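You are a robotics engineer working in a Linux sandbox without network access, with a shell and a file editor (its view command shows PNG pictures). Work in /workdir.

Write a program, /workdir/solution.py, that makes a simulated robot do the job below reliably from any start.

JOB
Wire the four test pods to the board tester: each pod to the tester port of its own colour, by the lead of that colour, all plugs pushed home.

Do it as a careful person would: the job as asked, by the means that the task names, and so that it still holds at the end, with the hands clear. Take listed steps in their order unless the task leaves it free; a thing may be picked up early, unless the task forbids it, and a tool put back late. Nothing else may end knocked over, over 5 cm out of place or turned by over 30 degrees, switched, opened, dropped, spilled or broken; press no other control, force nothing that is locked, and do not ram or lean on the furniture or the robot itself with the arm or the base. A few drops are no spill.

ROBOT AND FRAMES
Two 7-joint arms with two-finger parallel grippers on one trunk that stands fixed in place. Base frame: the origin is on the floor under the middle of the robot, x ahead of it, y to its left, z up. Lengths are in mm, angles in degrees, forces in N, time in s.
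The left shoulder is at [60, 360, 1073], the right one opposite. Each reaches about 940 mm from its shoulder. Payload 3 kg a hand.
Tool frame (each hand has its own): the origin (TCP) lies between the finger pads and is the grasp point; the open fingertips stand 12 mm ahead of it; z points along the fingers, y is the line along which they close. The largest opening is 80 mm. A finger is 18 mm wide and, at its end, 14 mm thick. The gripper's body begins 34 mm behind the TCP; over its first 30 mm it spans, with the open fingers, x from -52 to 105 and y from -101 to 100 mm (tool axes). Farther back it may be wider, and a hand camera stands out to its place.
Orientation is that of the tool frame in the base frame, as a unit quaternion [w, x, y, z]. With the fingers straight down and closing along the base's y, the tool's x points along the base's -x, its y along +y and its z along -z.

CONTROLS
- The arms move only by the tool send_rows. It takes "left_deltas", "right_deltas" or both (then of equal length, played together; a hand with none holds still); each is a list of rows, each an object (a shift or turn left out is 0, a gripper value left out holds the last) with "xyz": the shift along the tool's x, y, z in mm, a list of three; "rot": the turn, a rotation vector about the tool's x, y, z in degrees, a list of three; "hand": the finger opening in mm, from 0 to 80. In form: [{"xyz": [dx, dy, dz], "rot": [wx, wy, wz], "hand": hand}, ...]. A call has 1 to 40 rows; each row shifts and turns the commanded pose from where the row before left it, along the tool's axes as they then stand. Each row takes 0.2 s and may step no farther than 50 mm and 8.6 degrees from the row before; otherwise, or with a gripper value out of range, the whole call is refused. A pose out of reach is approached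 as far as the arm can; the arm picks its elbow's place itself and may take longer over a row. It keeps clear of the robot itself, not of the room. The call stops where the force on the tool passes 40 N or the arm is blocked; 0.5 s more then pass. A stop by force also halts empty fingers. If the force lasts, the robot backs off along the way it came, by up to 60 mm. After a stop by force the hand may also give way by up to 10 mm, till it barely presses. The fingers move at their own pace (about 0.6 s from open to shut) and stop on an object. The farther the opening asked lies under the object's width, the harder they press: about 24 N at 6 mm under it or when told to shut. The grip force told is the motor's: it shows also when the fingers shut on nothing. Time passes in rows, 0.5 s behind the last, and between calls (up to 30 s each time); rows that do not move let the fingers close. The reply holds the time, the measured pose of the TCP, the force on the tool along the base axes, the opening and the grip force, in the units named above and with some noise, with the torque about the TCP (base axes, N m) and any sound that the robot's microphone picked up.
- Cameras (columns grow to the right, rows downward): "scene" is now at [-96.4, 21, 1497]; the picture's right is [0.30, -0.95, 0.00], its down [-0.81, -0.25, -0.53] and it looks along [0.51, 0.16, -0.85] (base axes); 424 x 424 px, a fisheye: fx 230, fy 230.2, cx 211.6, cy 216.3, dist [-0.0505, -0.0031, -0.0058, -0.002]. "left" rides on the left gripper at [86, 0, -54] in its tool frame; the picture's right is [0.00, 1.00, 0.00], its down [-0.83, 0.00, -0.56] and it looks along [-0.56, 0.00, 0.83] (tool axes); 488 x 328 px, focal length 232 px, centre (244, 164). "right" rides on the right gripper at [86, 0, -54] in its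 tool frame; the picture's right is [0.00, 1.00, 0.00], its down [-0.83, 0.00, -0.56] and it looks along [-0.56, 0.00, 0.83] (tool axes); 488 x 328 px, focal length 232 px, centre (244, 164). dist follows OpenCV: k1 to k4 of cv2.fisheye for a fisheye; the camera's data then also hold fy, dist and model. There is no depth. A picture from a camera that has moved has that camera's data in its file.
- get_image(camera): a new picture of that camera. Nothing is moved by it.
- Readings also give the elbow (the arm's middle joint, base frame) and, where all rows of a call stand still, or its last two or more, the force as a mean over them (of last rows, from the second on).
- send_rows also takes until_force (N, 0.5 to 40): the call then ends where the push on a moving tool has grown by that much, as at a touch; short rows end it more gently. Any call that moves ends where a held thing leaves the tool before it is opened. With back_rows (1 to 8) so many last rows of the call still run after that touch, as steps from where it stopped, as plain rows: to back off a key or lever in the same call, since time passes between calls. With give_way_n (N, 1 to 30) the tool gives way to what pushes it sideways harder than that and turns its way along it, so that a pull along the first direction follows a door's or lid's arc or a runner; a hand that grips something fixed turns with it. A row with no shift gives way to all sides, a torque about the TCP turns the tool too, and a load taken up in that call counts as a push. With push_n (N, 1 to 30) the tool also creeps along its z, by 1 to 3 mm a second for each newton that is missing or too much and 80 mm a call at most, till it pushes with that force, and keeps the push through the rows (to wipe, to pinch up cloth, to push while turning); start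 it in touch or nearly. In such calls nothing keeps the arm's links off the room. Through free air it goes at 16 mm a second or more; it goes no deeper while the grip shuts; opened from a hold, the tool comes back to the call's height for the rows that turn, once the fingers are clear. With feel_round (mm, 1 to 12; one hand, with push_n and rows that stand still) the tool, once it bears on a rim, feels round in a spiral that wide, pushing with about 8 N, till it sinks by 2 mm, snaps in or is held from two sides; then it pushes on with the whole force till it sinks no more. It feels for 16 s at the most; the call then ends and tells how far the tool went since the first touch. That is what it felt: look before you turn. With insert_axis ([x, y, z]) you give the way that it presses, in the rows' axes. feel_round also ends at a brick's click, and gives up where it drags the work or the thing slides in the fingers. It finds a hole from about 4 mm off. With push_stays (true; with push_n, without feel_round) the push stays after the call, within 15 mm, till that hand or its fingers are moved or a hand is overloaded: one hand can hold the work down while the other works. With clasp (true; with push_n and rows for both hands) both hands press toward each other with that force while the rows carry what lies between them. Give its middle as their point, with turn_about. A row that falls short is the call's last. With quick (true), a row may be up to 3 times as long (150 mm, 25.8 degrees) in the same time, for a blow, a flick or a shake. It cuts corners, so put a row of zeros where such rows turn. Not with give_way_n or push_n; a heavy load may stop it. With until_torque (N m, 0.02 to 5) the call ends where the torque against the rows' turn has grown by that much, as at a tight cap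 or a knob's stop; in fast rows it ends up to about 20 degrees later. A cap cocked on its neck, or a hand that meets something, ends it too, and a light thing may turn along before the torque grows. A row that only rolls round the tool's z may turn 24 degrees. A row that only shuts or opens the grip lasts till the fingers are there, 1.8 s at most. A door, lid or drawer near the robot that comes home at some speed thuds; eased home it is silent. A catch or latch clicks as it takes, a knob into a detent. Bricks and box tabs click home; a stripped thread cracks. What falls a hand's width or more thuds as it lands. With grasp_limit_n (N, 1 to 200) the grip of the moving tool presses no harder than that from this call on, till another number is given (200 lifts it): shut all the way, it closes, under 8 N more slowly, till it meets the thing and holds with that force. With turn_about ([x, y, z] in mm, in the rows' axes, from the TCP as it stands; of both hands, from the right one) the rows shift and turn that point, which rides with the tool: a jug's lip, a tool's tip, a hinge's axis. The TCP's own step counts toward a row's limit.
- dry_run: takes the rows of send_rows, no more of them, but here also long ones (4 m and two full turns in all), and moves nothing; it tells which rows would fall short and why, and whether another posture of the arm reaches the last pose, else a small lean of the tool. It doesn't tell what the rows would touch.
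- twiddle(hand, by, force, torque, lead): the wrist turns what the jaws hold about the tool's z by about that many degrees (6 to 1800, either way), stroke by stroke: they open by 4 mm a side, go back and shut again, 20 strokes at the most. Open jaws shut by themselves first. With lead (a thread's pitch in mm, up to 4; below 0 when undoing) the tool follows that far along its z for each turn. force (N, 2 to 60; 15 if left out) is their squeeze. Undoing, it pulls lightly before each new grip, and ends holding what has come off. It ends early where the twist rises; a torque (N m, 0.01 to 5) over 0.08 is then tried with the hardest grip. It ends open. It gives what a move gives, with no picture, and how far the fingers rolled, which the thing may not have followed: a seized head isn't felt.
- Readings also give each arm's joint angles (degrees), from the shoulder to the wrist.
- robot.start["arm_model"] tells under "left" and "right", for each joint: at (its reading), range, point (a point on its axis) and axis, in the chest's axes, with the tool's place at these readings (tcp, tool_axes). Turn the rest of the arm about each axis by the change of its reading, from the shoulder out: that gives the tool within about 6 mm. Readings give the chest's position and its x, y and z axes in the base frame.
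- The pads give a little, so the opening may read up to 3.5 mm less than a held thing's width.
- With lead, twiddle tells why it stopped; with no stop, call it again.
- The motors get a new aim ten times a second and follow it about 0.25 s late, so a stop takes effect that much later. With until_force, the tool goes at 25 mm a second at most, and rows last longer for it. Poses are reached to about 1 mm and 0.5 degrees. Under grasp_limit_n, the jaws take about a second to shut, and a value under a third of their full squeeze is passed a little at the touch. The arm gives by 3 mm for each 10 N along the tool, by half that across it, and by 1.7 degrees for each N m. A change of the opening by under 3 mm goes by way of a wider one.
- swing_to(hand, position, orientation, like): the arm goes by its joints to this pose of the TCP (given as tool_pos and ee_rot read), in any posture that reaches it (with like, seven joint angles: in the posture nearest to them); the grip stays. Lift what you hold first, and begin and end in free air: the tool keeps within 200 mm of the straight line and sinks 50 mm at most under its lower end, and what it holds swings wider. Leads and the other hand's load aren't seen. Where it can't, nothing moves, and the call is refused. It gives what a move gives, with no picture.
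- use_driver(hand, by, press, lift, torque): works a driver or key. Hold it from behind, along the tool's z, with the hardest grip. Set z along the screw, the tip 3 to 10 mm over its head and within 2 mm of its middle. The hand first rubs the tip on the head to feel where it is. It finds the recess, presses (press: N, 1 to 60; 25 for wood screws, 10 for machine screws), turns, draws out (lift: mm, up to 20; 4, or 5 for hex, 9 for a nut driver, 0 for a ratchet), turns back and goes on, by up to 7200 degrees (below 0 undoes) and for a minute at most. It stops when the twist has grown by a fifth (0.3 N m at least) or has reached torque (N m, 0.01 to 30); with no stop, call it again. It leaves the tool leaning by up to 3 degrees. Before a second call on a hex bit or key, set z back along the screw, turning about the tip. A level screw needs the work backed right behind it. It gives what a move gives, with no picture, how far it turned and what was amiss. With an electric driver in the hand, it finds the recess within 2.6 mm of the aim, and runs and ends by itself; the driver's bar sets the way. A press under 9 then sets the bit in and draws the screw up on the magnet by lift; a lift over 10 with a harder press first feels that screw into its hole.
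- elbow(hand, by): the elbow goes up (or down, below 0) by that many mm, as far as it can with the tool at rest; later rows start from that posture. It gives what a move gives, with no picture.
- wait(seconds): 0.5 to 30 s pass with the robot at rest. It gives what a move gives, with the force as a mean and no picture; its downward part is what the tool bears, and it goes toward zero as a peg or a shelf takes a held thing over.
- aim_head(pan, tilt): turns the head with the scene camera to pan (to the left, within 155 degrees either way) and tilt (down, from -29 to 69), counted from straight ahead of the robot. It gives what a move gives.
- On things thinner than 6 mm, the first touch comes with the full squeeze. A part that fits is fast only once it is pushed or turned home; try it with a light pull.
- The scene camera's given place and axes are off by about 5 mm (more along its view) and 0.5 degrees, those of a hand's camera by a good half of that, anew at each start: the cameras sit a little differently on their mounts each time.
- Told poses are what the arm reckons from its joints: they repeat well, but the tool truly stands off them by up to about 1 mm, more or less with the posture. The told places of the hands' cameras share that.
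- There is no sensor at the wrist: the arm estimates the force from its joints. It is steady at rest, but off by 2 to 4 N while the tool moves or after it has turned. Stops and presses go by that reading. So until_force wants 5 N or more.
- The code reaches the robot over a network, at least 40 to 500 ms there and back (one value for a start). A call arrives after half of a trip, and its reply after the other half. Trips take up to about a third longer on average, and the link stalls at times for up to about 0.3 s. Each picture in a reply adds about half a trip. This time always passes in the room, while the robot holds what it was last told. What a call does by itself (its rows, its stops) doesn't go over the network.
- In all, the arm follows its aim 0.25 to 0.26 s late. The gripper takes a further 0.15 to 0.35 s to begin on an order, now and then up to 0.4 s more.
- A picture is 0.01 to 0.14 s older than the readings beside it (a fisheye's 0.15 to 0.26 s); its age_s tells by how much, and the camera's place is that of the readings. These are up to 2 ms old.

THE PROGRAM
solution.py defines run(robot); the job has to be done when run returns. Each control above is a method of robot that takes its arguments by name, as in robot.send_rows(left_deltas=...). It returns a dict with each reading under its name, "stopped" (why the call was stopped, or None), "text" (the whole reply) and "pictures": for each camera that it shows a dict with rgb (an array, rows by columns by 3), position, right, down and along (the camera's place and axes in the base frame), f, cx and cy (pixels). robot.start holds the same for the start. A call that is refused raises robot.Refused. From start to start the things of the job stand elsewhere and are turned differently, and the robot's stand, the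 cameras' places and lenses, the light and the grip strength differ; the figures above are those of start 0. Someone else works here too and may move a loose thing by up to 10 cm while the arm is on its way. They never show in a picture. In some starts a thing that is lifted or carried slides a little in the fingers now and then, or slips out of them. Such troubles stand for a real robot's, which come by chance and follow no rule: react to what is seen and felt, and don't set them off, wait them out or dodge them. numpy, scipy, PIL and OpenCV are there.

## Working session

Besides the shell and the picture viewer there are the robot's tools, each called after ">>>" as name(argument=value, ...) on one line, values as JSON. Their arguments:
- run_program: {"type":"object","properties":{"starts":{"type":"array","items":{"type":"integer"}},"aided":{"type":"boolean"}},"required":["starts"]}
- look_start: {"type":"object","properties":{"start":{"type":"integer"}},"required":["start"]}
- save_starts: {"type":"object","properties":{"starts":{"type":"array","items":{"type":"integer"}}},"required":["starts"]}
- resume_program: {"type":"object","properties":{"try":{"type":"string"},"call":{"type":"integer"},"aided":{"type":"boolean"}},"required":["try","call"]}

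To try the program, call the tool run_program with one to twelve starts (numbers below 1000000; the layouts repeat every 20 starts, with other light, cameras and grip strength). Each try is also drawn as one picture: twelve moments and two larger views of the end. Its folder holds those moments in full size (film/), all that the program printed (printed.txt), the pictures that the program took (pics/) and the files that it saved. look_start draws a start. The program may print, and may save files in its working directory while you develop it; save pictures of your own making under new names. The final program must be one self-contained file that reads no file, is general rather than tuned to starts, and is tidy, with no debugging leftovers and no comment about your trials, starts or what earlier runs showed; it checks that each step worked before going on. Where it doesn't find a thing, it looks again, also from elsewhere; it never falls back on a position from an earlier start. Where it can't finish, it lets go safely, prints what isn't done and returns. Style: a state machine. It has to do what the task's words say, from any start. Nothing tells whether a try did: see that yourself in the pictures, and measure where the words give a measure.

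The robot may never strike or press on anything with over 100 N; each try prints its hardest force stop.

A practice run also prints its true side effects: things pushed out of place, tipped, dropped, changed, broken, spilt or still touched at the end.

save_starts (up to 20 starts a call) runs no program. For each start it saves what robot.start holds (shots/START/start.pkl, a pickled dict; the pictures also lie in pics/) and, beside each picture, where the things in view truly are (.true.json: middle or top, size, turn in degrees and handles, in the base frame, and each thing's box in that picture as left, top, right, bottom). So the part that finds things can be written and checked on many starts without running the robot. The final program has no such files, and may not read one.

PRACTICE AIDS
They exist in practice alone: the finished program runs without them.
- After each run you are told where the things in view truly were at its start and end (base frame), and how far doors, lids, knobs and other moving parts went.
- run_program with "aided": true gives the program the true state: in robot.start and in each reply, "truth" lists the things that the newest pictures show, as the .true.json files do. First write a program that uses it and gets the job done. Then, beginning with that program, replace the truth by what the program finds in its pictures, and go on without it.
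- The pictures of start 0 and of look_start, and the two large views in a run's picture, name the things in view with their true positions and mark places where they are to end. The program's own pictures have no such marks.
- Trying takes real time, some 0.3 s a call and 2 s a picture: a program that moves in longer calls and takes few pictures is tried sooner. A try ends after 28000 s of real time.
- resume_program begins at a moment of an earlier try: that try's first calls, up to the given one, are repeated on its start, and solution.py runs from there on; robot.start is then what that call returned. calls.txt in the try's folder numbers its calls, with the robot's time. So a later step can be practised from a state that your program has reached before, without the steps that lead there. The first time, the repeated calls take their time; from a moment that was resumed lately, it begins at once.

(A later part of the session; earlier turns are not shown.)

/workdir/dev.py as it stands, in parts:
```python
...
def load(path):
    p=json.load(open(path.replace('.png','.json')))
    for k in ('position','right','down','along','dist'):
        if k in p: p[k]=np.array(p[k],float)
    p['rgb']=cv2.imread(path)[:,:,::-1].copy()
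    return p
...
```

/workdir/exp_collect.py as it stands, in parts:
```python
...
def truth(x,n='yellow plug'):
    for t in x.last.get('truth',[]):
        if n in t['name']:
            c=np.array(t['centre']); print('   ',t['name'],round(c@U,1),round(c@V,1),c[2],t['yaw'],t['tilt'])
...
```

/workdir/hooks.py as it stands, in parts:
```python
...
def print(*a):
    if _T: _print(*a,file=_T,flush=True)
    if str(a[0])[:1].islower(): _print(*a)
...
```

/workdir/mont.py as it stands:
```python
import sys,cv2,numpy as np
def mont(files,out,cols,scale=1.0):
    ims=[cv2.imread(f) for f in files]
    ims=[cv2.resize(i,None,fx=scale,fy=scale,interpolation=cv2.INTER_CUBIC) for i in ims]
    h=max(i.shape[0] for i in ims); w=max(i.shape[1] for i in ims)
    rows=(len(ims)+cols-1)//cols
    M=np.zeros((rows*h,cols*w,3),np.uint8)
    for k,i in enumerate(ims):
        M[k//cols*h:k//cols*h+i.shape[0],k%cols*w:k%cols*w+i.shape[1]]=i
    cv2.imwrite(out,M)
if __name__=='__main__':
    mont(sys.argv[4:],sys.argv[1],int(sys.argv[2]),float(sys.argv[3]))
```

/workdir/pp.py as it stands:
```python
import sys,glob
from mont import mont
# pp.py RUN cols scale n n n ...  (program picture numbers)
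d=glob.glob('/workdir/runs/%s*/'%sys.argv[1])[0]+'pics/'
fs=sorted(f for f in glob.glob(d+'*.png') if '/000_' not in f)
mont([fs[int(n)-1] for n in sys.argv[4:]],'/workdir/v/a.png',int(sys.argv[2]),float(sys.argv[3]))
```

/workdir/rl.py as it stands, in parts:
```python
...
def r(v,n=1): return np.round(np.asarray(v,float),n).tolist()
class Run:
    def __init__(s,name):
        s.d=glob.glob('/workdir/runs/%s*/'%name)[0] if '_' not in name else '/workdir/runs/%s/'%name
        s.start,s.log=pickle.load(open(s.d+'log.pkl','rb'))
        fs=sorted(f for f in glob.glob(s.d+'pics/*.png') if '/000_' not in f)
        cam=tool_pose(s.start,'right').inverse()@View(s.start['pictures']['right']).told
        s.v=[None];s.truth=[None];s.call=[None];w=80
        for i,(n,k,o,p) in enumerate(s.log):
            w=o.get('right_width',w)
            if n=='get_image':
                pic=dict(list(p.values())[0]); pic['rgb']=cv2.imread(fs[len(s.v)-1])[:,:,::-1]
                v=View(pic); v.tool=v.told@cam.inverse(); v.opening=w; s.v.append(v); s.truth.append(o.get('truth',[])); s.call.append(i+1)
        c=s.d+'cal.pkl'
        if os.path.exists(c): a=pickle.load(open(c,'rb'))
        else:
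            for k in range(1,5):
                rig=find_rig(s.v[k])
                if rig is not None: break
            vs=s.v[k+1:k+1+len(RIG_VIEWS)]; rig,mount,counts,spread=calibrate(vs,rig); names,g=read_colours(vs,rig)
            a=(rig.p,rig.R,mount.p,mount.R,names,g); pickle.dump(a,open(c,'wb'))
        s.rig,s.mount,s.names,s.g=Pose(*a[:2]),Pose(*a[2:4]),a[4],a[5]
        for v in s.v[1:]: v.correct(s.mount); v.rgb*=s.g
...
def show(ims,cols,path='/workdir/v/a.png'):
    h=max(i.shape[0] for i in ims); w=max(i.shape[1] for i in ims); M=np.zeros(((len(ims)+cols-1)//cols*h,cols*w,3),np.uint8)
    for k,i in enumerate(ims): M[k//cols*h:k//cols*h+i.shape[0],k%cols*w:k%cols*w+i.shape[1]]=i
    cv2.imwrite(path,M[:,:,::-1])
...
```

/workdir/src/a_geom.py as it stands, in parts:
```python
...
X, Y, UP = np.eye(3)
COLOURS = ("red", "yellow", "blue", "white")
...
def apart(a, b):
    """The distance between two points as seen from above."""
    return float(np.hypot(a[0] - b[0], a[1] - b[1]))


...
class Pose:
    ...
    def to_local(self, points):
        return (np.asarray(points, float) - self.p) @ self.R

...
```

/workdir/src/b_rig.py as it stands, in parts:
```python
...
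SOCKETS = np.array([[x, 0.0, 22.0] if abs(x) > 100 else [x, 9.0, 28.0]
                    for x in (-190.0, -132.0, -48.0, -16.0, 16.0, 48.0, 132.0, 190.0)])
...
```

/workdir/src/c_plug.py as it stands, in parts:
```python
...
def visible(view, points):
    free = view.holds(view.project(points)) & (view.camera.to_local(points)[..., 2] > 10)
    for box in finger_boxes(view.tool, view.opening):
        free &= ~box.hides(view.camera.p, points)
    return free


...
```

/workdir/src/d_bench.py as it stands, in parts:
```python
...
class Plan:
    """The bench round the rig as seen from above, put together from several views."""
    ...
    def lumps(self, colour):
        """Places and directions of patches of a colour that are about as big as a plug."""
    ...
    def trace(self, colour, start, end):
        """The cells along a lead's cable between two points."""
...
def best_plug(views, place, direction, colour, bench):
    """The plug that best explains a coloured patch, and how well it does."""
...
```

>>> run_program(starts=[2,4,13,10], aided=true)

```text
start 2: the program ran to its end; ended at 1119 s after 647 calls; force stops 0; side effects: none; picture: runs/034_start2/film.png
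truly, at the start (base frame, mm): white lead middle [591.0, -129.0, 763.0]; white plug middle [447.0, -41.0, 765.0], turned -127.0 degrees; white plug middle [735.0, -219.0, 765.0], turned -118.0 degrees; red lead middle [534.0, -77.0, 764.0]; red plug middle [422.0, 49.0, 765.0], turned -136.0 degrees; red plug middle [647.0, -203.0, 765.0], turned -138.0 degrees; yellow lead middle [546.0, -36.0, 763.0]; yellow plug middle [432.0, 90.0, 765.0], turned -138.0 degrees; yellow plug middle [665.0, -157.0, 765.0], turned -133.0 degrees; blue lead middle [573.0, -9.0, 763.0]; blue plug middle [458.0, 117.0, 765.0], turned -138.0 degrees; blue plug middle [687.0, -135.0, 765.0], turned -138.0 degrees; hand brush middle [721.0, 198.0, 799.0], turned 143.0 degrees
truly, at the end (base frame, mm): white lead middle [713.0, -41.0, 817.0]; white plug middle [640.0, 17.0, 803.0], turned -46.0 degrees; white plug middle [757.0, -113.0, 797.0], turned 135.0 degrees; red lead middle [576.0, 35.0, 788.0]; red plug middle [419.0, 74.0, 765.0], turned -101.0 degrees; red plug middle [675.0, -57.0, 777.0], turned -165.0 degrees; yellow lead middle [521.0, -52.0, 763.0]; yellow plug middle [389.0, 41.0, 765.0], turned -112.0 degrees; yellow plug middle [627.0, -182.0, 765.0], turned -142.0 degrees; blue lead middle [537.0, -48.0, 763.0]; blue plug middle [404.0, 53.0, 765.0], turned -119.0 degrees; blue plug middle [663.0, -161.0, 765.0], turned -126.0 degrees; hand brush middle [721.0, 198.0, 799.0], turned 143.0 degrees
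choose: neither blue plug can be had
choose: neither blue plug can be had
choose: neither blue plug can be had
choose: neither blue plug can be had
choose: neither yellow plug can be had
choose: neither yellow plug can be had
choose: neither yellow plug can be had
choose: neither yellow plug can be had
grip: the fingers closed to 18.9 mm, which is no plug
grip: the fingers closed to 18.5 mm, which is no plug
not done: the red pod has no plug
not done: the yellow pod has no plug
not done: the blue port of the tester has no plug
not done: the red port of the tester has no plug
not done: the yellow port of the tester has no plug
not done: the blue pod has no plug

start 4: the program ran to its end; ended at 754 s after 493 calls; force stops 0; side effects: none; picture: runs/034_start4/film.png
truly, at the start (base frame, mm): white lead middle [486.0, -27.0, 763.0]; white plug middle [366.0, 95.0, 765.0], turned -136.0 degrees; white plug middle [605.0, -149.0, 765.0], turned -136.0 degrees; red lead middle [486.0, 27.0, 763.0]; red plug middle [363.0, 145.0, 765.0], turned -134.0 degrees; red plug middle [609.0, -91.0, 765.0], turned -134.0 degrees; yellow lead middle [612.0, -1.0, 763.0]; yellow plug middle [486.0, 114.0, 765.0], turned -132.0 degrees; yellow plug middle [739.0, -116.0, 765.0], turned -132.0 degrees; blue lead middle [509.0, 120.0, 763.0]; blue plug middle [388.0, 240.0, 765.0], turned -135.0 degrees; blue plug middle [629.0, -1.0, 765.0], turned -135.0 degrees; hand brush middle [686.0, 304.0, 799.0], turned 143.0 degrees; scorched mouse shell middle [905.0, -14.0, 774.0], turned 107.0 degrees
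truly, at the end (base frame, mm): white lead middle [681.0, 70.0, 879.0]; white plug middle [605.0, 123.0, 803.0], turned -45.0 degrees; white plug middle [722.0, -6.0, 796.0], turned 136.0 degrees; red lead middle [542.0, 229.0, 865.0]; red plug middle [453.0, 262.0, 797.0], turned -45.0 degrees; red plug middle [583.0, 145.0, 803.0], turned 134.0 degrees; yellow lead middle [585.0, 163.0, 841.0]; yellow plug middle [494.0, 221.0, 797.0], turned -45.0 degrees; yellow plug middle [628.0, 100.0, 803.0], turned 136.0 degrees; blue lead middle [639.0, 131.0, 866.0]; blue plug middle [561.0, 169.0, 803.0], turned -45.0 degrees; blue plug middle [681.0, 34.0, 797.0], turned 135.0 degrees; hand brush middle [686.0, 304.0, 799.0], turned 143.0 degrees
carry: a move ended early: stopped in row 27 (right hand): the held thing left the tool; the commanded pose is now the measured one

start 13: the program ran to its end; ended at 2578 s after 1518 calls; force stops 0; side effects: none; picture: runs/034_start13/film.png
truly, at the start (base frame, mm): white lead middle [601.0, -122.0, 763.0]; white plug middle [474.0, -9.0, 765.0], turned -132.0 degrees; white plug middle [729.0, -236.0, 765.0], turned -132.0 degrees; red lead middle [538.0, -5.0, 763.0]; red plug middle [417.0, 116.0, 765.0], turned -135.0 degrees; red plug middle [659.0, -125.0, 765.0], turned -135.0 degrees; yellow lead middle [672.0, -42.0, 763.0]; yellow plug middle [544.0, 71.0, 765.0], turned -132.0 degrees; yellow plug middle [799.0, -156.0, 765.0], turned -132.0 degrees; blue lead middle [602.0, 47.0, 763.0]; blue plug middle [481.0, 167.0, 765.0], turned -135.0 degrees; blue plug middle [724.0, -73.0, 765.0], turned -135.0 degrees; hand brush middle [756.0, 234.0, 799.0], turned 143.0 degrees
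truly, at the end (base frame, mm): white lead middle [469.0, -67.0, 677.0]; white plug middle [498.0, -27.0, 770.0], turned -106.0 degrees; white plug middle [458.0, -78.0, 522.0], turned -164.0 degrees; red lead middle [588.0, 147.0, 879.0]; red plug middle [524.0, 192.0, 797.0], turned -45.0 degrees; red plug middle [654.0, 75.0, 803.0], turned 136.0 degrees; yellow lead middle [587.0, 62.0, 786.0]; yellow plug middle [565.0, 151.0, 797.0], turned -47.0 degrees; yellow plug middle [589.0, -78.0, 768.0], turned 153.0 degrees; blue lead middle [707.0, 51.0, 873.0]; blue plug middle [631.0, 98.0, 803.0], turned -46.0 degrees; blue plug middle [752.0, -36.0, 797.0], turned 135.0 degrees; hand brush middle [756.0, 234.0, 799.0], turned 143.0 degrees
press: a move ended early: right hand out of reach, approached as far as the arm can
grip: the fingers closed to 18.0 mm, which is no plug
grip: the fingers closed to 18.9 mm, which is no plug
grip: the fingers closed to 18.9 mm, which is no plug
grip: the fingers closed to 18.6 mm, which is no plug
grip: the fingers closed to 18.6 mm, which is no plug
grip: the fingers closed to 18.6 mm, which is no plug
grip: the fingers closed to 18.6 mm, which is no plug
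grip: the fingers closed to 18.3 mm, which is no plug
grip: the fingers closed to 18.6 mm, which is no plug
grip: the fingers closed to 18.3 mm, which is no plug
not done: the white port of the tester has no plug
not done: the yellow port of the tester has no plug
not done: the white pod has no plug

start 10: the program ran to its end; ended at 1075 s after 693 calls; force stops 0; side effects: none; picture: runs/034_start10/film.png
truly, at the start (base frame, mm): white lead middle [458.0, -70.0, 763.0]; white plug middle [575.0, -194.0, 765.0], turned -137.0 degrees; red lead middle [512.0, -65.0, 763.0]; red plug middle [627.0, -191.0, 765.0], turned -137.0 degrees; yellow lead middle [595.0, -63.0, 763.0]; yellow plug middle [510.0, 85.0, 765.0], turned -155.0 degrees; yellow plug middle [696.0, -199.0, 765.0], turned -142.0 degrees; blue lead middle [486.0, 44.0, 763.0]; blue plug middle [611.0, -70.0, 766.0], turned -130.0 degrees; hand brush middle [686.0, 234.0, 799.0], turned 143.0 degrees
truly, at the end (base frame, mm): white lead middle [687.0, 2.0, 871.0]; white plug middle [605.0, 52.0, 803.0], turned -45.0 degrees; white plug middle [722.0, -77.0, 796.0], turned 135.0 degrees; red lead middle [524.0, 118.0, 827.0]; red plug middle [453.0, 192.0, 797.0], turned -46.0 degrees; red plug middle [582.0, 74.0, 803.0], turned 134.0 degrees; yellow lead middle [532.0, 80.0, 809.0]; yellow plug middle [494.0, 151.0, 797.0], turned -46.0 degrees; yellow plug middle [533.0, -44.0, 765.0], turned -161.0 degrees; blue lead middle [634.0, 58.0, 869.0]; blue plug middle [560.0, 99.0, 803.0], turned -46.0 degrees; blue plug middle [681.0, -36.0, 797.0], turned 135.0 degrees; hand brush middle [686.0, 234.0, 799.0], turned 143.0 degrees
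not done: the yellow port of the tester has no plug
```

```bash
cd /workdir
grep -E "^[a-z]|CHOOSE>|STAGE>|UNPLUG>" runs/034_start2/trace.txt | cut -c1-125 | head -24; echo; grep -E "^[a-z]|CHOOSE>|STAGE>|UNPLUG>" runs/034_start13/trace.txt | cut -c1-125 | head -36
```

```text
CHOOSE>HOOK #28 p13 t49 blue None [-184.2, -49.4, 4.5] [-93.0, -1.0, -1.0]  
CHOOSE>HOOK #42 p17 t75 blue 6 [156.2, -65.7, 4.9] [89.0, -3.0, -0.0]  
choose: neither blue plug can be had
CHOOSE>RECOVER #55 p21 t99 
choose: neither blue plug can be had
CHOOSE>RECOVER #63 p24 t113 
choose: neither blue plug can be had
CHOOSE>RECOVER #71 p27 t126 
choose: neither blue plug can be had
CHOOSE>RECOVER #79 p30 t140 
choose: neither yellow plug can be had
CHOOSE>RECOVER #87 p33 t154 
choose: neither yellow plug can be had
CHOOSE>RECOVER #95 p36 t168 
choose: neither yellow plug can be had
CHOOSE>RECOVER #103 p39 t182 
choose: neither yellow plug can be had
CHOOSE>RECOVER #111 p42 t196 
CHOOSE>GRIP #120 p45 t210 red 3 [178.6, -174.4, 4.4] [86.0, -2.0, -3.0] (30.0, 0.0) 
STAGE>TILT #128 p46 t227 red 3 [185.0, -185.0, 5.5] [87.0, 0.0, 0.0] (30.0, 0.0) 
CHOOSE>UNPLUG #148 p52 t264 
UNPLUG>TOW #154 p52 t282 
STAGE>CHOOSE #161 p52 t295 
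CHOOSE>GRIP #168 p55 t303 red 3 [8.8, -184.5, 5.0] [-19.0, -1.0, -0.0] (30.0, 0.0) 

CHOOSE>HOOK #26 p12 t45 blue None [-203.4, -48.1, 5.0] [-90.0, -1.0, -2.0]  
CHOOSE>HOOK #40 p16 t70 blue 6 [137.9, -45.7, 5.0] [91.0, -3.0, 1.0]  
CHOOSE>GRIP #54 p20 t96 blue 2 [-178.7, -126.0, 4.5] [-53.0, -1.0, -3.0] (30.0, 0.0) 
STAGE>TILT #62 p21 t112 blue 2 [-175.0, -121.0, 5.5] [-98.0, 0.0, 0.0] (30.0, 0.0) 
CHOOSE>UNPLUG #82 p27 t149 
UNPLUG>TOW #88 p27 t164 
STAGE>CHOOSE #95 p27 t178 
CHOOSE>GRIP #102 p30 t185 blue 2 [-146.7, -183.4, 6.7] [2.0, -1.0, 9.0] (50.0, 0.0) 
CHOOSE>UNPLUG #124 p37 t225 
UNPLUG>TOW #130 p37 t242 
STAGE>CHOOSE #137 p37 t255 
CHOOSE>GRIP #144 p40 t262 blue 2 [-146.7, -185.3, 6.5] [3.0, -1.0, 7.0] (50.0, 0.0) 
CHOOSE>UNPLUG #166 p47 t302 
UNPLUG>TOW #172 p47 t319 
STAGE>CHOOSE #179 p47 t332 
CHOOSE>GRIP #186 p50 t339 blue 2 [-146.7, -183.2, 6.4] [4.0, -1.0, 7.0] (30.0, 0.0) 
STAGE>TILT #194 p51 t357 blue 2 [-130.0, -177.0, 5.5] [-56.0, 0.0, 0.0] (30.0, 0.0) 
CHOOSE>GRIP #215 p57 t395 blue 6 [152.4, -122.7, 7.4] [48.0, -9.0, -0.0] (30.0, 0.0) 
STAGE>TILT #223 p58 t411 blue 6 [140.0, -121.0, 5.5] [93.0, 0.0, 0.0] (30.0, 0.0) 
CHOOSE>HOOK #244 p64 t448 yellow None [233.4, -73.6, 5.3] [139.0, -1.0, -2.0]  
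CHOOSE>HOOK #258 p68 t475 yellow 1 [-55.8, -75.2, 4.6] [-104.0, -0.0, -1.0]  
CHOOSE>GRIP #272 p72 t499 yellow 1 [-56.9, -139.0, 5.2] [-82.0, 2.0, -1.0] (30.0, 0.0) 
STAGE>TILT #280 p73 t514 yellow 1 [-40.0, -129.0, 5.5] [-82.0, 0.0, 0.0] (30.0, 0.0) 
CHOOSE>HOOK #301 p79 t550 yellow 5 [119.0, -101.5, 4.9] [60.0, -3.0, 0.0]  
CHOOSE>GRIP #315 p83 t574 yellow 5 [100.2, -134.4, 5.4] [55.0, -1.0, 1.0] (15, 0) 
STAGE>CHOOSE #325 p84 t593 
CHOOSE>GRIP #332 p87 t602 yellow 5 [96.9, -128.6, 4.7] [58.0, -2.0, 1.0] (15, 0) 
STAGE>CHOOSE #342 p88 t621 
CHOOSE>GRIP #349 p91 t629 yellow 5 [104.9, -130.0, 5.3] [54.0, -1.0, -0.0] (15, 0) 
STAGE>CHOOSE #359 p92 t648 
CHOOSE>GRIP #366 p95 t656 yellow 5 [96.8, -129.7, 5.3] [57.0, -1.0, 0.0] (0, 0) 
STAGE>CHOOSE #376 p96 t675 
CHOOSE>GRIP #383 p99 t684 yellow 5 [101.6, -126.2, 4.9] [53.0, -1.0, 1.0] (0, 0) 
STAGE>CHOOSE #393 p100 t702 
CHOOSE>GRIP #400 p103 t711 yellow 5 [81.6, -129.6, 5.1] [70.0, -2.0, 2.0] (15, 0) 
STAGE>CHOOSE #410 p104 t730 
```

```bash
cd /workdir && cat > pv.py <<'E'
from rl import *
# pv.py RUN p [p..] : plan views ending at picture p (3 views), with found plugs and truth
ims=[]
R=Run(sys.argv[1])
for a in sys.argv[2:]:
    p=int(a.rstrip('+')); n=4 if a.endswith('+') else 3
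    vs=R.v[p-n+1:p+1]; plan=Plan(vs,R.rig,5.0)
    im=plan.rgb.clip(0,255).astype(np.uint8)[::-1].copy()
    def px(P): q=R.rig.to_local(P); return (int((q[0]-Plan.X[0])/1.25),int(im.shape[0]-1-(q[1]-Plan.Y[0])/1.25))
    for c in COLOURS:
        for place,d in plan.lumps(c):
            near=sorted((v for v in vs if visible(v,place)),key=lambda v:np.linalg.norm(v.camera.p-place))
            plug,score=best_plug(near[:3],place,d,c,R.rig.p[2])
            cv2.putText(im,f'{c[0]}{score:.2f}',(px(place)[0]-18,px(place)[1]-12),0,.38,(255,0,255),1)
    cv2.putText(im,a,(45,15),0,.5,(255,255,0),1)
    ims.append(im[20:-20,40:-60])
    T={}
    for k in range(p-n+1,p+1):
        for t in R.truth[k]:
            if 'plug' in t['name']: T[t['name'][0]+str(r(R.rig.to_local(t['centre']),0))]=1
    if T and os.environ.get('T'): print(a,' '.join(sorted(T)).replace('.0','').replace(' ',''))
show(ims,2)
E
T=1 python3 pv.py 034_start2 13 21 48 52+; cp v/a.png v/b.png; T=1 python3 pv.py 034_start13 20 27+ 57 83; python3 -c "
import cv2,numpy as np
cv2.imwrite('/workdir/v/a.png',np.vstack([cv2.imread('/workdir/v/b.png'),cv2.imread('/workdir/v/a.png')]))"
```

```text
13 b[-184,-49,4]b[156,-65,4]r[-161,-122,4]r[176,-141,4]w[-80,-168,4]w[250,-90,4]y[-183,-86,4]y[157,-96,4]
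21 b[-174,-138,4]b[157,-135,4]r[-157,-168,4]r[178,-173,4]w[-79,-167,4]w[241,-104,4]y[-174,-156,4]y[149,-151,5]
48 b[-174,-138,4]b[157,-135,4]r[-17,-40,103]r[178,-173,4]r[186,-185,5]w[-78,-168,4]w[-79,-167,4]w[241,-104,4]y[-174,-156,4]y[149,-151,5]y[150,-152,5]
52+ b[-174,-138,4]b[157,-135,4]r[-150,-167,5]r[-16,10,42]r[-16,9,67]w[-78,-168,4]w[241,-104,4]y[-174,-156,4]y[150,-152,5]
20 b[-178,-127,5]b[137,-138,5]r[-209,-153,5]r[128,-160,5]w[-83,-178,5]w[258,-158,5]y[-68,-87,5]y[233,-74,5]
27+ b[-48,7,43]b[-48,8,68]b[137,-138,5]r[-209,-153,5]r[128,-160,5]w[-83,-178,5]w[258,-158,5]y[-69,-89,5]y[233,-74,5]
57 b[-48,7,43]b[152,-123,8]r[-209,-153,5]r[128,-160,5]w[-83,-178,5]w[258,-158,5]y[-64,-74,5]y[234,-75,5]
83 b[-48,7,43]b[132,0,37]r[-212,-153,5]r[129,-162,5]w[-83,-178,5]w[257,-160,5]y[-131,-1,37]y[100,-135,5]
```

View /workdir/v/a.png

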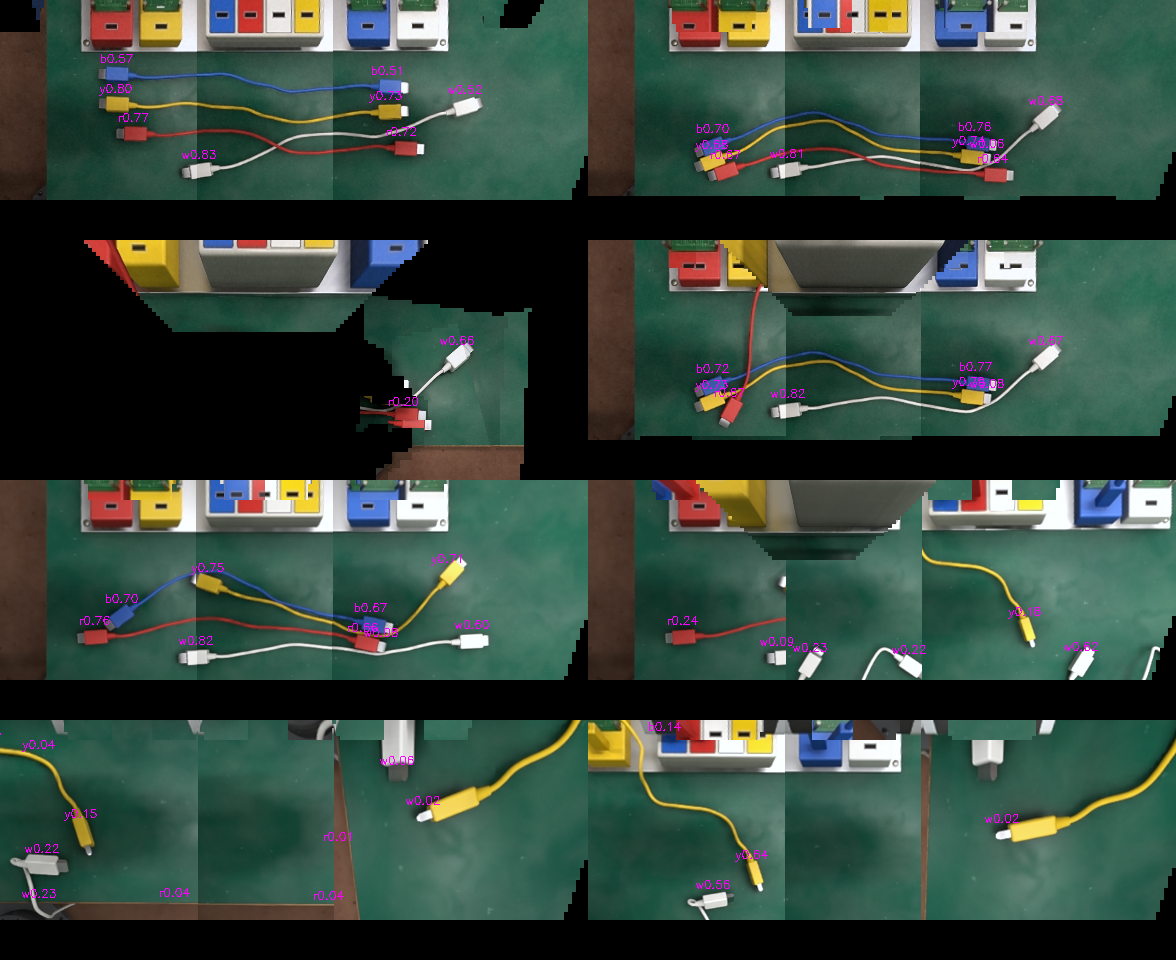

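```bash
cd /workdir
sed -i "s|fs=sorted(f for f in glob.glob(s.d+'pics/\*.png') if '/000_' not in f)|fs=sorted((f for f in glob.glob(s.d+'pics/*.png') if '/000_' not in f),key=lambda f:int(f.split('/')[-1].split('_')[0]))|" rl.py
sed -i "s|fs=sorted(f for f in glob.glob(d+'\*.png') if '/000_' not in f)|fs=sorted((f for f in glob.glob(d+'*.png') if '/000_' not in f),key=lambda f:int(f.split('/')[-1].split('_')[0]))|" pp.py
grep -B3 -m2 "closed to" runs/034_start13/trace.txt | cut -c1-130; grep -E "seat " runs/034_start13/trace.txt | head -8;  grep -E "seat " runs/034_start4/trace.txt; grep -E "seat " runs/034_start10/trace.txt | head -8; grep -E "^[a-z]|CHOOSE>|STAGE>T|UNPLUG>" runs/034_start10/trace.txt | cut -c1-110 | head -20;  grep -E "^[a-z]|CHOOSE>|UNPLUG>" runs/034_start4/trace.txt | cut -c1-110
```

```text
   loose {'yellow': [[47.0, -145.0]], 'white': [[5.0, -177.0]]}
   watch p267 [0.67] [3.7, -176.7, 8.6] [92.0, -4.0, -13.0] err[-0.5, 1.1, -2.3] tilt 87
   #1070 ['until_force'] at [1.3, -177.0, 19.4] off [-1.2, 0.6, 0.3] F [-0.0, 0.0, -1.0] w 25.4  
grip: the fingers closed to 18.0 mm, which is no plug
--
   loose {'yellow': [[47.0, -145.0]], 'white': [[-47.0, -174.0]]}
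   watch p331 [0.7] [-46.7, -174.1, 9.2] [114.0, -6.0, 16.0] err[-0.4, 0.8, -1.1] tilt 87
   #1296 ['until_force'] at [-49.1, -174.8, 19.4] off [0.8, 0.3, -1.6] F [-1.0, -2.0, -2.0] w 25.1  
grip: the fingers closed to 18.9 mm, which is no plug
   seat red -190.0 score 0.52 up -0.3 off [0.2, 0.1] tilt [-1.2, -3.1] [(1, 797.0)]
   seat yellow -132.0 score 0.45 up -0.4 off [0.0, -0.6] tilt [-0.9, -2.1] [(0, 797.0)]
   seat blue -48.0 score 0.36 up -0.4 off [-0.7, -0.6] tilt [1.2, 1.2] [(2, 803.0)]
   seat red -16.0 score 0.39 up 0.3 off [-3.1, -0.4] tilt [8.9, 2.7] [(11, 804.0)]
   seat white 16.0 score 0.51 up -0.6 off [-0.1, -0.7] tilt [-0.3, -1.0] [(0, 803.0)]
   seat yellow 48.0 score 0.27 up 0.8 off [3.5, 0.1] tilt [-7.2, 0.5] [(11, 804.0)]
   seat blue 132.0 score 0.48 up -0.3 off [0.3, -1.4] tilt [0.8, -0.1] [(2, 797.0)]
   seat white 190.0 score 0.59 up -0.3 off [0.0, 0.1] tilt [0.4, -2.2] [(1, 797.0)]
   seat red -190.0 score 0.52 up -0.4 off [0.1, -0.0] tilt [-1.0, -2.2] [(0, 797.0)]
   seat yellow -132.0 score 0.48 up -0.6 off [0.1, -0.4] tilt [-1.1, -2.3] [(0, 797.0)]
   seat blue -48.0 score 0.34 up 0.5 off [-2.5, -0.6] tilt [7.6, 0.1] [(8, 804.0)]
   seat red -16.0 score 0.49 up -0.5 off [-0.6, 0.2] tilt [0.8, 0.4] [(2, 803.0)]
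   seat white 16.0 score 0.5 up -0.7 off [-0.2, -0.0] tilt [-0.7, 0.0] [(0, 803.0)]
   seat yellow 48.0 score 0.49 up -0.8 off [-0.0, 0.3] tilt [-0.6, 0.0] [(2, 803.0)]
   seat blue 132.0 score 0.5 up -0.6 off [0.3, -0.5] tilt [0.7, -1.8] [(0, 797.0)]
   seat white 190.0 score 0.61 up -0.4 off [-0.4, 0.1] tilt [0.2, -1.7] [(0, 796.0)]
   seat red -190.0 score 0.51 up -0.4 off [0.0, 0.1] tilt [-1.0, -2.5] [(0, 797.0)]
   seat yellow -132.0 score 0.47 up -0.2 off [1.0, -0.5] tilt [-3.9, -0.9] [(4, 797.0)]
   seat blue -48.0 score 0.39 up -0.7 off [-0.1, -1.2] tilt [-0.9, 3.8] [(3, 803.0)]
   seat red -16.0 score 0.49 up -0.5 off [0.5, 0.2] tilt [-2.1, -0.6] [(2, 803.0)]
   seat white 16.0 score 0.5 up -0.7 off [-0.1, -0.0] tilt [-0.4, 0.1] [(0, 803.0)]
   seat yellow 48.0 score 0.49 up -0.7 off [-0.1, 0.5] tilt [-1.0, 0.1] [(1, 803.0)]
   seat blue 132.0 score 0.47 up -0.5 off [-0.1, -0.2] tilt [0.3, -2.7] [(0, 797.0)]
   seat white 190.0 score 0.61 up -0.2 off [-0.7, 0.3] tilt [0.6, -1.5] [(0, 796.0)]
   seat red -190.0 score 0.52 up -0.4 off [-0.0, 0.2] tilt [-1.0, -2.5] [(0, 797.0)]
   seat yellow -132.0 score 0.48 up -0.6 off [-0.4, -0.4] tilt [-1.2, -2.7] [(1, 797.0)]
   seat blue -48.0 score 0.44 up -0.6 off [-0.4, -1.2] tilt [0.2, 3.1] [(3, 803.0)]
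   seat red -16.0 score 0.51 up -0.5 off [0.3, -0.1] tilt [-1.5, -0.7] [(2, 803.0)]
   seat white 16.0 score 0.52 up -0.7 off [-0.4, -0.5] tilt [-0.3, -1.6] [(0, 803.0)]
   seat yellow 48.0 score 0.48 up -0.8 off [-0.1, -0.0] tilt [-0.6, -0.6] [(1, 803.0)]
   seat blue 132.0 score 0.5 up -0.6 off [0.1, -0.8] tilt [0.6, -1.8] [(0, 797.0)]
   seat white 190.0 score 0.63 up -0.4 off [-0.4, -0.2] tilt [0.2, -0.5] [(0, 796.0)]
   seat red -190.0 score 0.56 up -0.6 off [0.1, 0.2] tilt [-0.7, -2.1] [(0, 797.0)]
   seat yellow -132.0 score 0.5 up -0.8 off [-0.0, -0.1] tilt [-1.1, -1.2] [(0, 797.0)]
   seat blue -48.0 score 0.45 up -0.4 off [-0.4, -1.0] tilt [1.4, 1.9] [(4, 803.0)]
   seat red -16.0 score 0.55 up -0.6 off [0.1, 0.6] tilt [-0.1, -0.6] [(3, 803.0)]
   seat white 16.0 score 0.56 up -0.7 off [0.1, -0.2] tilt [0.9, -1.0] [(1, 803.0)]
   seat blue 132.0 score 0.54 up -0.7 off [0.3, -0.8] tilt [0.2, -1.9] [(0, 797.0)]
   seat white 190.0 score 0.62 up -0.6 off [0.5, -0.2] tilt [-0.1, -0.2] []
CHOOSE>GRIP #26 p12 t40 blue 6 [106.7, -74.1, 5.4] [96.0, -3.0, -0.0] (30.0, 0.0) 
STAGE>TILT #34 p13 t56 blue 6 [95.0, -121.0, 5.5] [95.0, 0.0, 0.0] (30.0, 0.0) 
CHOOSE>GRIP #55 p19 t88 blue 2 [-128.0, -72.5, 4.5] [-76.0, -2.0, -1.0] (30.0, 0.0) 
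STAGE>TILT #63 p20 t102 blue 2 [-85.0, -137.0, 5.5] [-75.0, 0.0, 0.0] (30.0, 0.0) 
CHOOSE>HOOK #84 p26 t137 yellow None [258.6, -104.9, 5.0] [85.0, -4.0, 2.0]  
CHOOSE>GRIP #98 p30 t156 yellow 5 [252.5, -136.5, 5.1] [73.0, -3.0, 5.0] (50.0, 0.0) 
CHOOSE>UNPLUG #120 p37 t199 
UNPLUG>TOW #126 p37 t213 
CHOOSE>GRIP #140 p40 t234 yellow 5 [44.1, -197.6, 10.9] [44.0, -13.0, 88.0] (30, 0) 
CHOOSE>HOOK #159 p44 t263 yellow 1 [-66.2, -55.6, 4.9] [-106.0, -0.0, -2.0]  
CHOOSE>GRIP #173 p48 t287 yellow 1 [-74.7, -140.5, 5.3] [-77.0, -0.0, 1.0] (30.0, 0.0) 
STAGE>TILT #181 p49 t301 yellow 1 [-70.0, -121.0, 5.5] [-92.0, 0.0, 0.0] (30.0, 0.0) 
CHOOSE>GRIP #202 p55 t334 yellow 5 [78.2, -146.3, 10.3] [62.0, 3.0, 85.0] (30, 0) 
CHOOSE>GRIP #221 p59 t362 yellow 5 [82.9, -135.5, 8.1] [66.0, -2.0, 90.0] (30, 0) 
CHOOSE>GRIP #240 p63 t389 yellow 5 [68.3, -111.6, 7.1] [81.0, -1.0, 91.0] (-15, 0) 
CHOOSE>GRIP #259 p67 t418 yellow 5 [71.0, -112.3, 7.3] [80.0, -2.0, 91.0] (-15, 0) 
CHOOSE>GRIP #278 p71 t447 yellow 5 [69.8, -111.6, 7.3] [84.0, -1.0, 90.0] (30, 180) 
CHOOSE>GRIP #297 p75 t476 yellow 5 [67.7, -113.5, 7.5] [84.0, -2.0, 91.0] (0, 0) 
CHOOSE>GRIP #316 p79 t505 yellow 5 [68.1, -112.6, 7.3] [83.0, -2.0, 91.0] (0, 0) 
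CHOOSE>GRIP #335 p83 t533 yellow 5 [68.4, -114.1, 7.4] [82.0, -2.0, 91.0] (30, 180) 
CHOOSE>HOOK #26 p12 t40 blue None [-220.3, -61.7, 4.8] [-91.0, -2.0, -2.0]  
CHOOSE>GRIP #40 p16 t63 blue 6 [120.8, -61.6, 5.0] [91.0, -3.0, 0.0] (30.0, 0.0) 
CHOOSE>GRIP #69 p23 t110 blue 2 [-124.0, -104.9, 5.3] [-59.0, -3.0, -3.0] (30.0, 0.0) 
CHOOSE>HOOK #98 p30 t157 yellow None [279.3, -65.3, 5.1] [94.0, -3.0, 1.0]  
CHOOSE>HOOK #112 p34 t179 yellow 1 [-61.2, -80.5, 4.8] [-85.0, -1.0, -2.0]  
CHOOSE>GRIP #126 p38 t199 yellow 1 [-57.2, -135.4, 5.1] [-78.0, 1.0, -0.0] (30.0, 0.0) 
carry: a move ended early: stopped in row 27 (right hand): the held thing left the tool; the commanded pose is
CHOOSE>GRIP #148 p43 t234 yellow 1 [-118.4, -104.5, 6.0] [-14.0, -5.0, -1.0] (15, 0) 
CHOOSE>GRIP #165 p47 t261 yellow 1 [-123.2, -121.3, 5.9] [-53.0, -5.0, -2.0] (15, 0) 
CHOOSE>GRIP #182 p51 t286 yellow 1 [-125.2, -120.4, 5.9] [-60.0, -4.0, -2.0] (30.0, 0.0) 
CHOOSE>HOOK #211 p58 t333 yellow 5 [120.0, -96.1, 4.8] [60.0, -2.0, 1.0]  
CHOOSE>GRIP #225 p62 t355 yellow 5 [97.2, -133.9, 5.1] [52.0, 0.0, -0.0] (15, 0) 
CHOOSE>GRIP #242 p66 t379 yellow 5 [99.2, -129.1, 5.2] [54.0, -1.0, 0.0] (15, 0) 
CHOOSE>GRIP #259 p70 t404 yellow 5 [67.1, -129.7, 4.8] [74.0, -2.0, 2.0] (30.0, 0.0) 
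CHOOSE>GRIP #288 p77 t451 red 0 [-170.3, -145.6, 4.4] [-96.0, -1.0, -0.0] (30.0, 0.0) 
CHOOSE>HOOK #317 p84 t497 red 3 [62.4, -103.7, 5.8] [59.0, -1.0, 1.0]  
CHOOSE>GRIP #331 p88 t517 red 3 [42.5, -132.2, 4.9] [51.0, -1.0, 0.0] (15, 0) 
CHOOSE>GRIP #348 p92 t541 red 3 [38.8, -129.4, 4.9] [67.0, -2.0, -1.0] (15, 0) 
CHOOSE>GRIP #365 p96 t565 red 3 [37.6, -143.3, 5.0] [57.0, -2.0, 0.0] (30.0, 0.0) 
CHOOSE>GRIP #394 p103 t610 white 4 [-133.4, -180.2, 4.8] [-90.0, -1.0, 2.0] (50.0, 0.0) 
CHOOSE>GRIP #417 p110 t648 white 7 [205.0, -174.0, 4.8] [35.0, -1.0, 2.0] (30.0, 0.0) 
CHOOSE>CHECK #439 p114 t685 
CHOOSE>CHECK #459 p119 t711 
CHOOSE>CHECK #479 p124 t737 
```

```bash
cd /workdir && sed -n '/#202 p55/,/#240 p63/p' runs/034_start10/trace.txt | cut -c1-140; python3 pv.py 034_start10 33 55 59 63
```

```text
CHOOSE>GRIP #202 p55 t334 yellow 5 [78.2, -146.3, 10.3] [62.0, 3.0, 85.0] (30, 0) 
   loose {'red': [[-136.0, -137.0], [204.0, -147.0]], 'yellow': [[78.0, -146.0]], 'white': [[170.0, -186.0], [-172.0, -177.0]]}
   watch p56 [0.74] [78.2, -146.6, 10.9] [62.0, 3.0, 85.0] err[0.1, 0.1, 0.0] tilt 93
   #206 ['until_force'] at [76.1, -145.7, 19.2] off [0.1, 0.1, -0.3] F [2.0, 0.0, 1.0] w 25.2  
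GRIP>STAGE #207 p56 t344 
   #210 ['until_force'] at [78.2, -151.5, 19.5] off [0.1, 0.9, -0.2] F [2.0, -0.0, -1.0] w 10.2  
STAGE>LAY_FLAT #211 p56 t348 yellow None [80.0, -153.0, 5.5] [62.0, 0.0, 0.0] (30, 0.0) 
   #213 ['until_force'] at [90.7, -128.3, 27.6] off [-0.4, -0.2, -0.6] F [-2.0, -2.0, -0.0] w 32.3  
LAY_FLAT>CHOOSE #214 p56 t354 
CHOOSE>GRIP #221 p59 t362 yellow 5 [82.9, -135.5, 8.1] [66.0, -2.0, 90.0] (30, 0) 
   loose {'red': [[-136.0, -137.0], [204.0, -148.0]], 'yellow': [[83.0, -135.0]], 'white': [[170.0, -187.0], [-172.0, -177.0]]}
   watch p60 [0.81] [83.4, -135.7, 9.3] [66.0, -3.0, 90.0] err[0.1, 1.6, -0.3] tilt 90
   #225 ['until_force'] at [82.2, -134.6, 18.8] off [-0.7, 0.6, 0.2] F [-1.0, 1.0, -2.0] w 25.2  
GRIP>STAGE #226 p60 t371 
   #229 ['until_force'] at [63.3, -128.5, 18.6] off [-0.5, 0.6, -0.2] F [-2.0, 0.0, 1.0] w 10.2  
STAGE>LAY_FLAT #230 p60 t376 yellow None [65.0, -129.0, 5.5] [81.0, 0.0, 0.0] (30, 0.0) 
   #232 ['until_force'] at [68.1, -101.5, 27.5] off [-0.7, 0.4, -0.2] F [-1.0, -1.0, 1.0] w 32.3  
LAY_FLAT>CHOOSE #233 p60 t381 
CHOOSE>GRIP #240 p63 t389 yellow 5 [68.3, -111.6, 7.1] [81.0, -1.0, 91.0] (-15, 0) 
```

View /workdir/v/a.png

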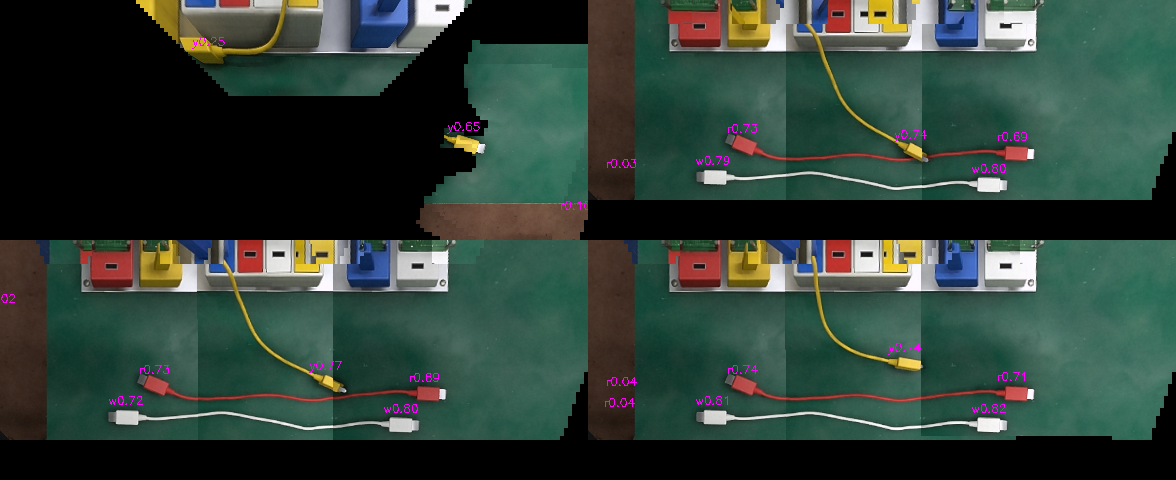

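```bash
cd /workdir
cat > t1.py <<'E'
from rl import *
L=pickle.load(open('lay.pkl','rb'))
S=dict(r=(0,3),y=(1,5),b=(2,6),w=(4,7))
for s,(p,R,ls) in L.items():
    o=[]
    for c,v in sorted(ls.items(),key=lambda kv:-np.mean(kv[1],0)[1]):
        v=sorted(v,key=lambda q:q[0]); o.append(f"{c}{apart(v[1],SOCKETS[S[c][0]]):.0f}/{apart(v[0],SOCKETS[S[c][1]]):.0f}")
    print(s,' '.join(o),end=' | ' if s%2==0 else '\n')
import re
for d in sorted(glob.glob('runs/01[5689]_*')+glob.glob('runs/034_*')):
    f=d+'/trace.txt' if os.path.exists(d+'/trace.txt') else d+'/printed.txt'
    T=open(f).read().split('\n'); o=[]; first={}
    for i,l in enumerate(T):
        m=re.match(r'CHOOSE>\w+ #\d+ p\d+ t\d+ (\w+) (\w+) (\[.*?\]) (\[.*?\])',l)
        if m:
            c=m[1]; P=eval(m[3]); A=eval(m[4]); lo=eval(T[i+1].strip()[6:]) if 'loose' in T[i+1] else {}
            if c in first and first[c][2]:
                k,B,_=first.pop(c); o.append(f"{c[0]}{apart(B,SOCKETS[k]):.0f}>{apart(P,SOCKETS[k]):.0f}{'E' if abs(abs(A[2])-90)<40 else ''}"); first[c]=(0,0,None)
            elif m[2]!='None' and c in lo and (c not in first or first[c][2] is False):
                first[c]=(int(m[2]),max(lo[c],key=lambda q:apart(q,P)),False); cur=c
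        if l.startswith('INSERT>RELEASE') and first.get(cur,(0,0,None))[2] is False: first[cur]=(*first[cur][:2],True)
    print(d[5:],' '.join(o))
E
python3 t1.py
```

```text
0 y398/148 b200/341 r332/230 w205/449 | 1 b178/365 y390/175 r405/193 w305/301
2 b224/314 y310/245 w260/314 r399/192 | 3 b179/365 y394/180 r467/165 w247/394
4 b179/363 y412/147 r382/224 w270/375 | 5 b204/338 y397/155 r415/177 w244/399
6 b170/366 y350/213 r344/244 w244/407 | 7 b200/344 r480/88 y286/291 w268/375
8 b184/348 y389/157 r402/194 w247/404 | 9 b210/337 w272/298 r355/240 y379/237
10 y404/129 b175/372 r420/185 w248/402 | 11 b202/338 y374/193 r366/230 w263/342
12 y402/132 b208/345 r404/198 w221/449 | 13 b195/338 y386/160 r345/240 w294/326
14 b260/276 y306/257 r338/255 w292/303 | 15 b270/260 y318/233 w263/335 r365/250
16 b216/320 y322/234 w263/337 r387/217 | 17 b210/326 y326/233 r413/198 w231/436
18 b174/358 y323/232 r372/218 w261/371 | 19 b222/310 y357/184 r329/232 w272/359
015_start17 b255>252 y232>236 r186>189
016_start0 y151>117 b199>205 r234>232 w205>206
016_start17 b206>254 y222>224 r193>196 w225>223
016_start6 b168>195 y214>182 r246>243 w242>236
018_start1 b173>181 y179>150 r194>194 w301>271
018_start2 b218>191
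018_start3 r166>170 w248>243 y180>167E
018_start4 b183>198 y144>143E
018_start5 r178>180 w242>238
018_start7 y283>267 r85>84
019_start20 y151>114 b199>204 r233>232 w205>206
019_start21 b174>182 y179>150 r193>193 w302>272
019_start26 b168>191 y214>182 r246>243 w242>238
019_start37 b207>245
019_start40 y151>113E
019_start46 b168>192 y214>182 r246>244 w242>237
034_start10 b374>270 y130>207E r421>286 w249>244
034_start13 b236>216 y436>271 r254>254 w294>265
034_start2 r228>195 w252>243
034_start4 b365>277 y324>270 r387>273 w272>263
```

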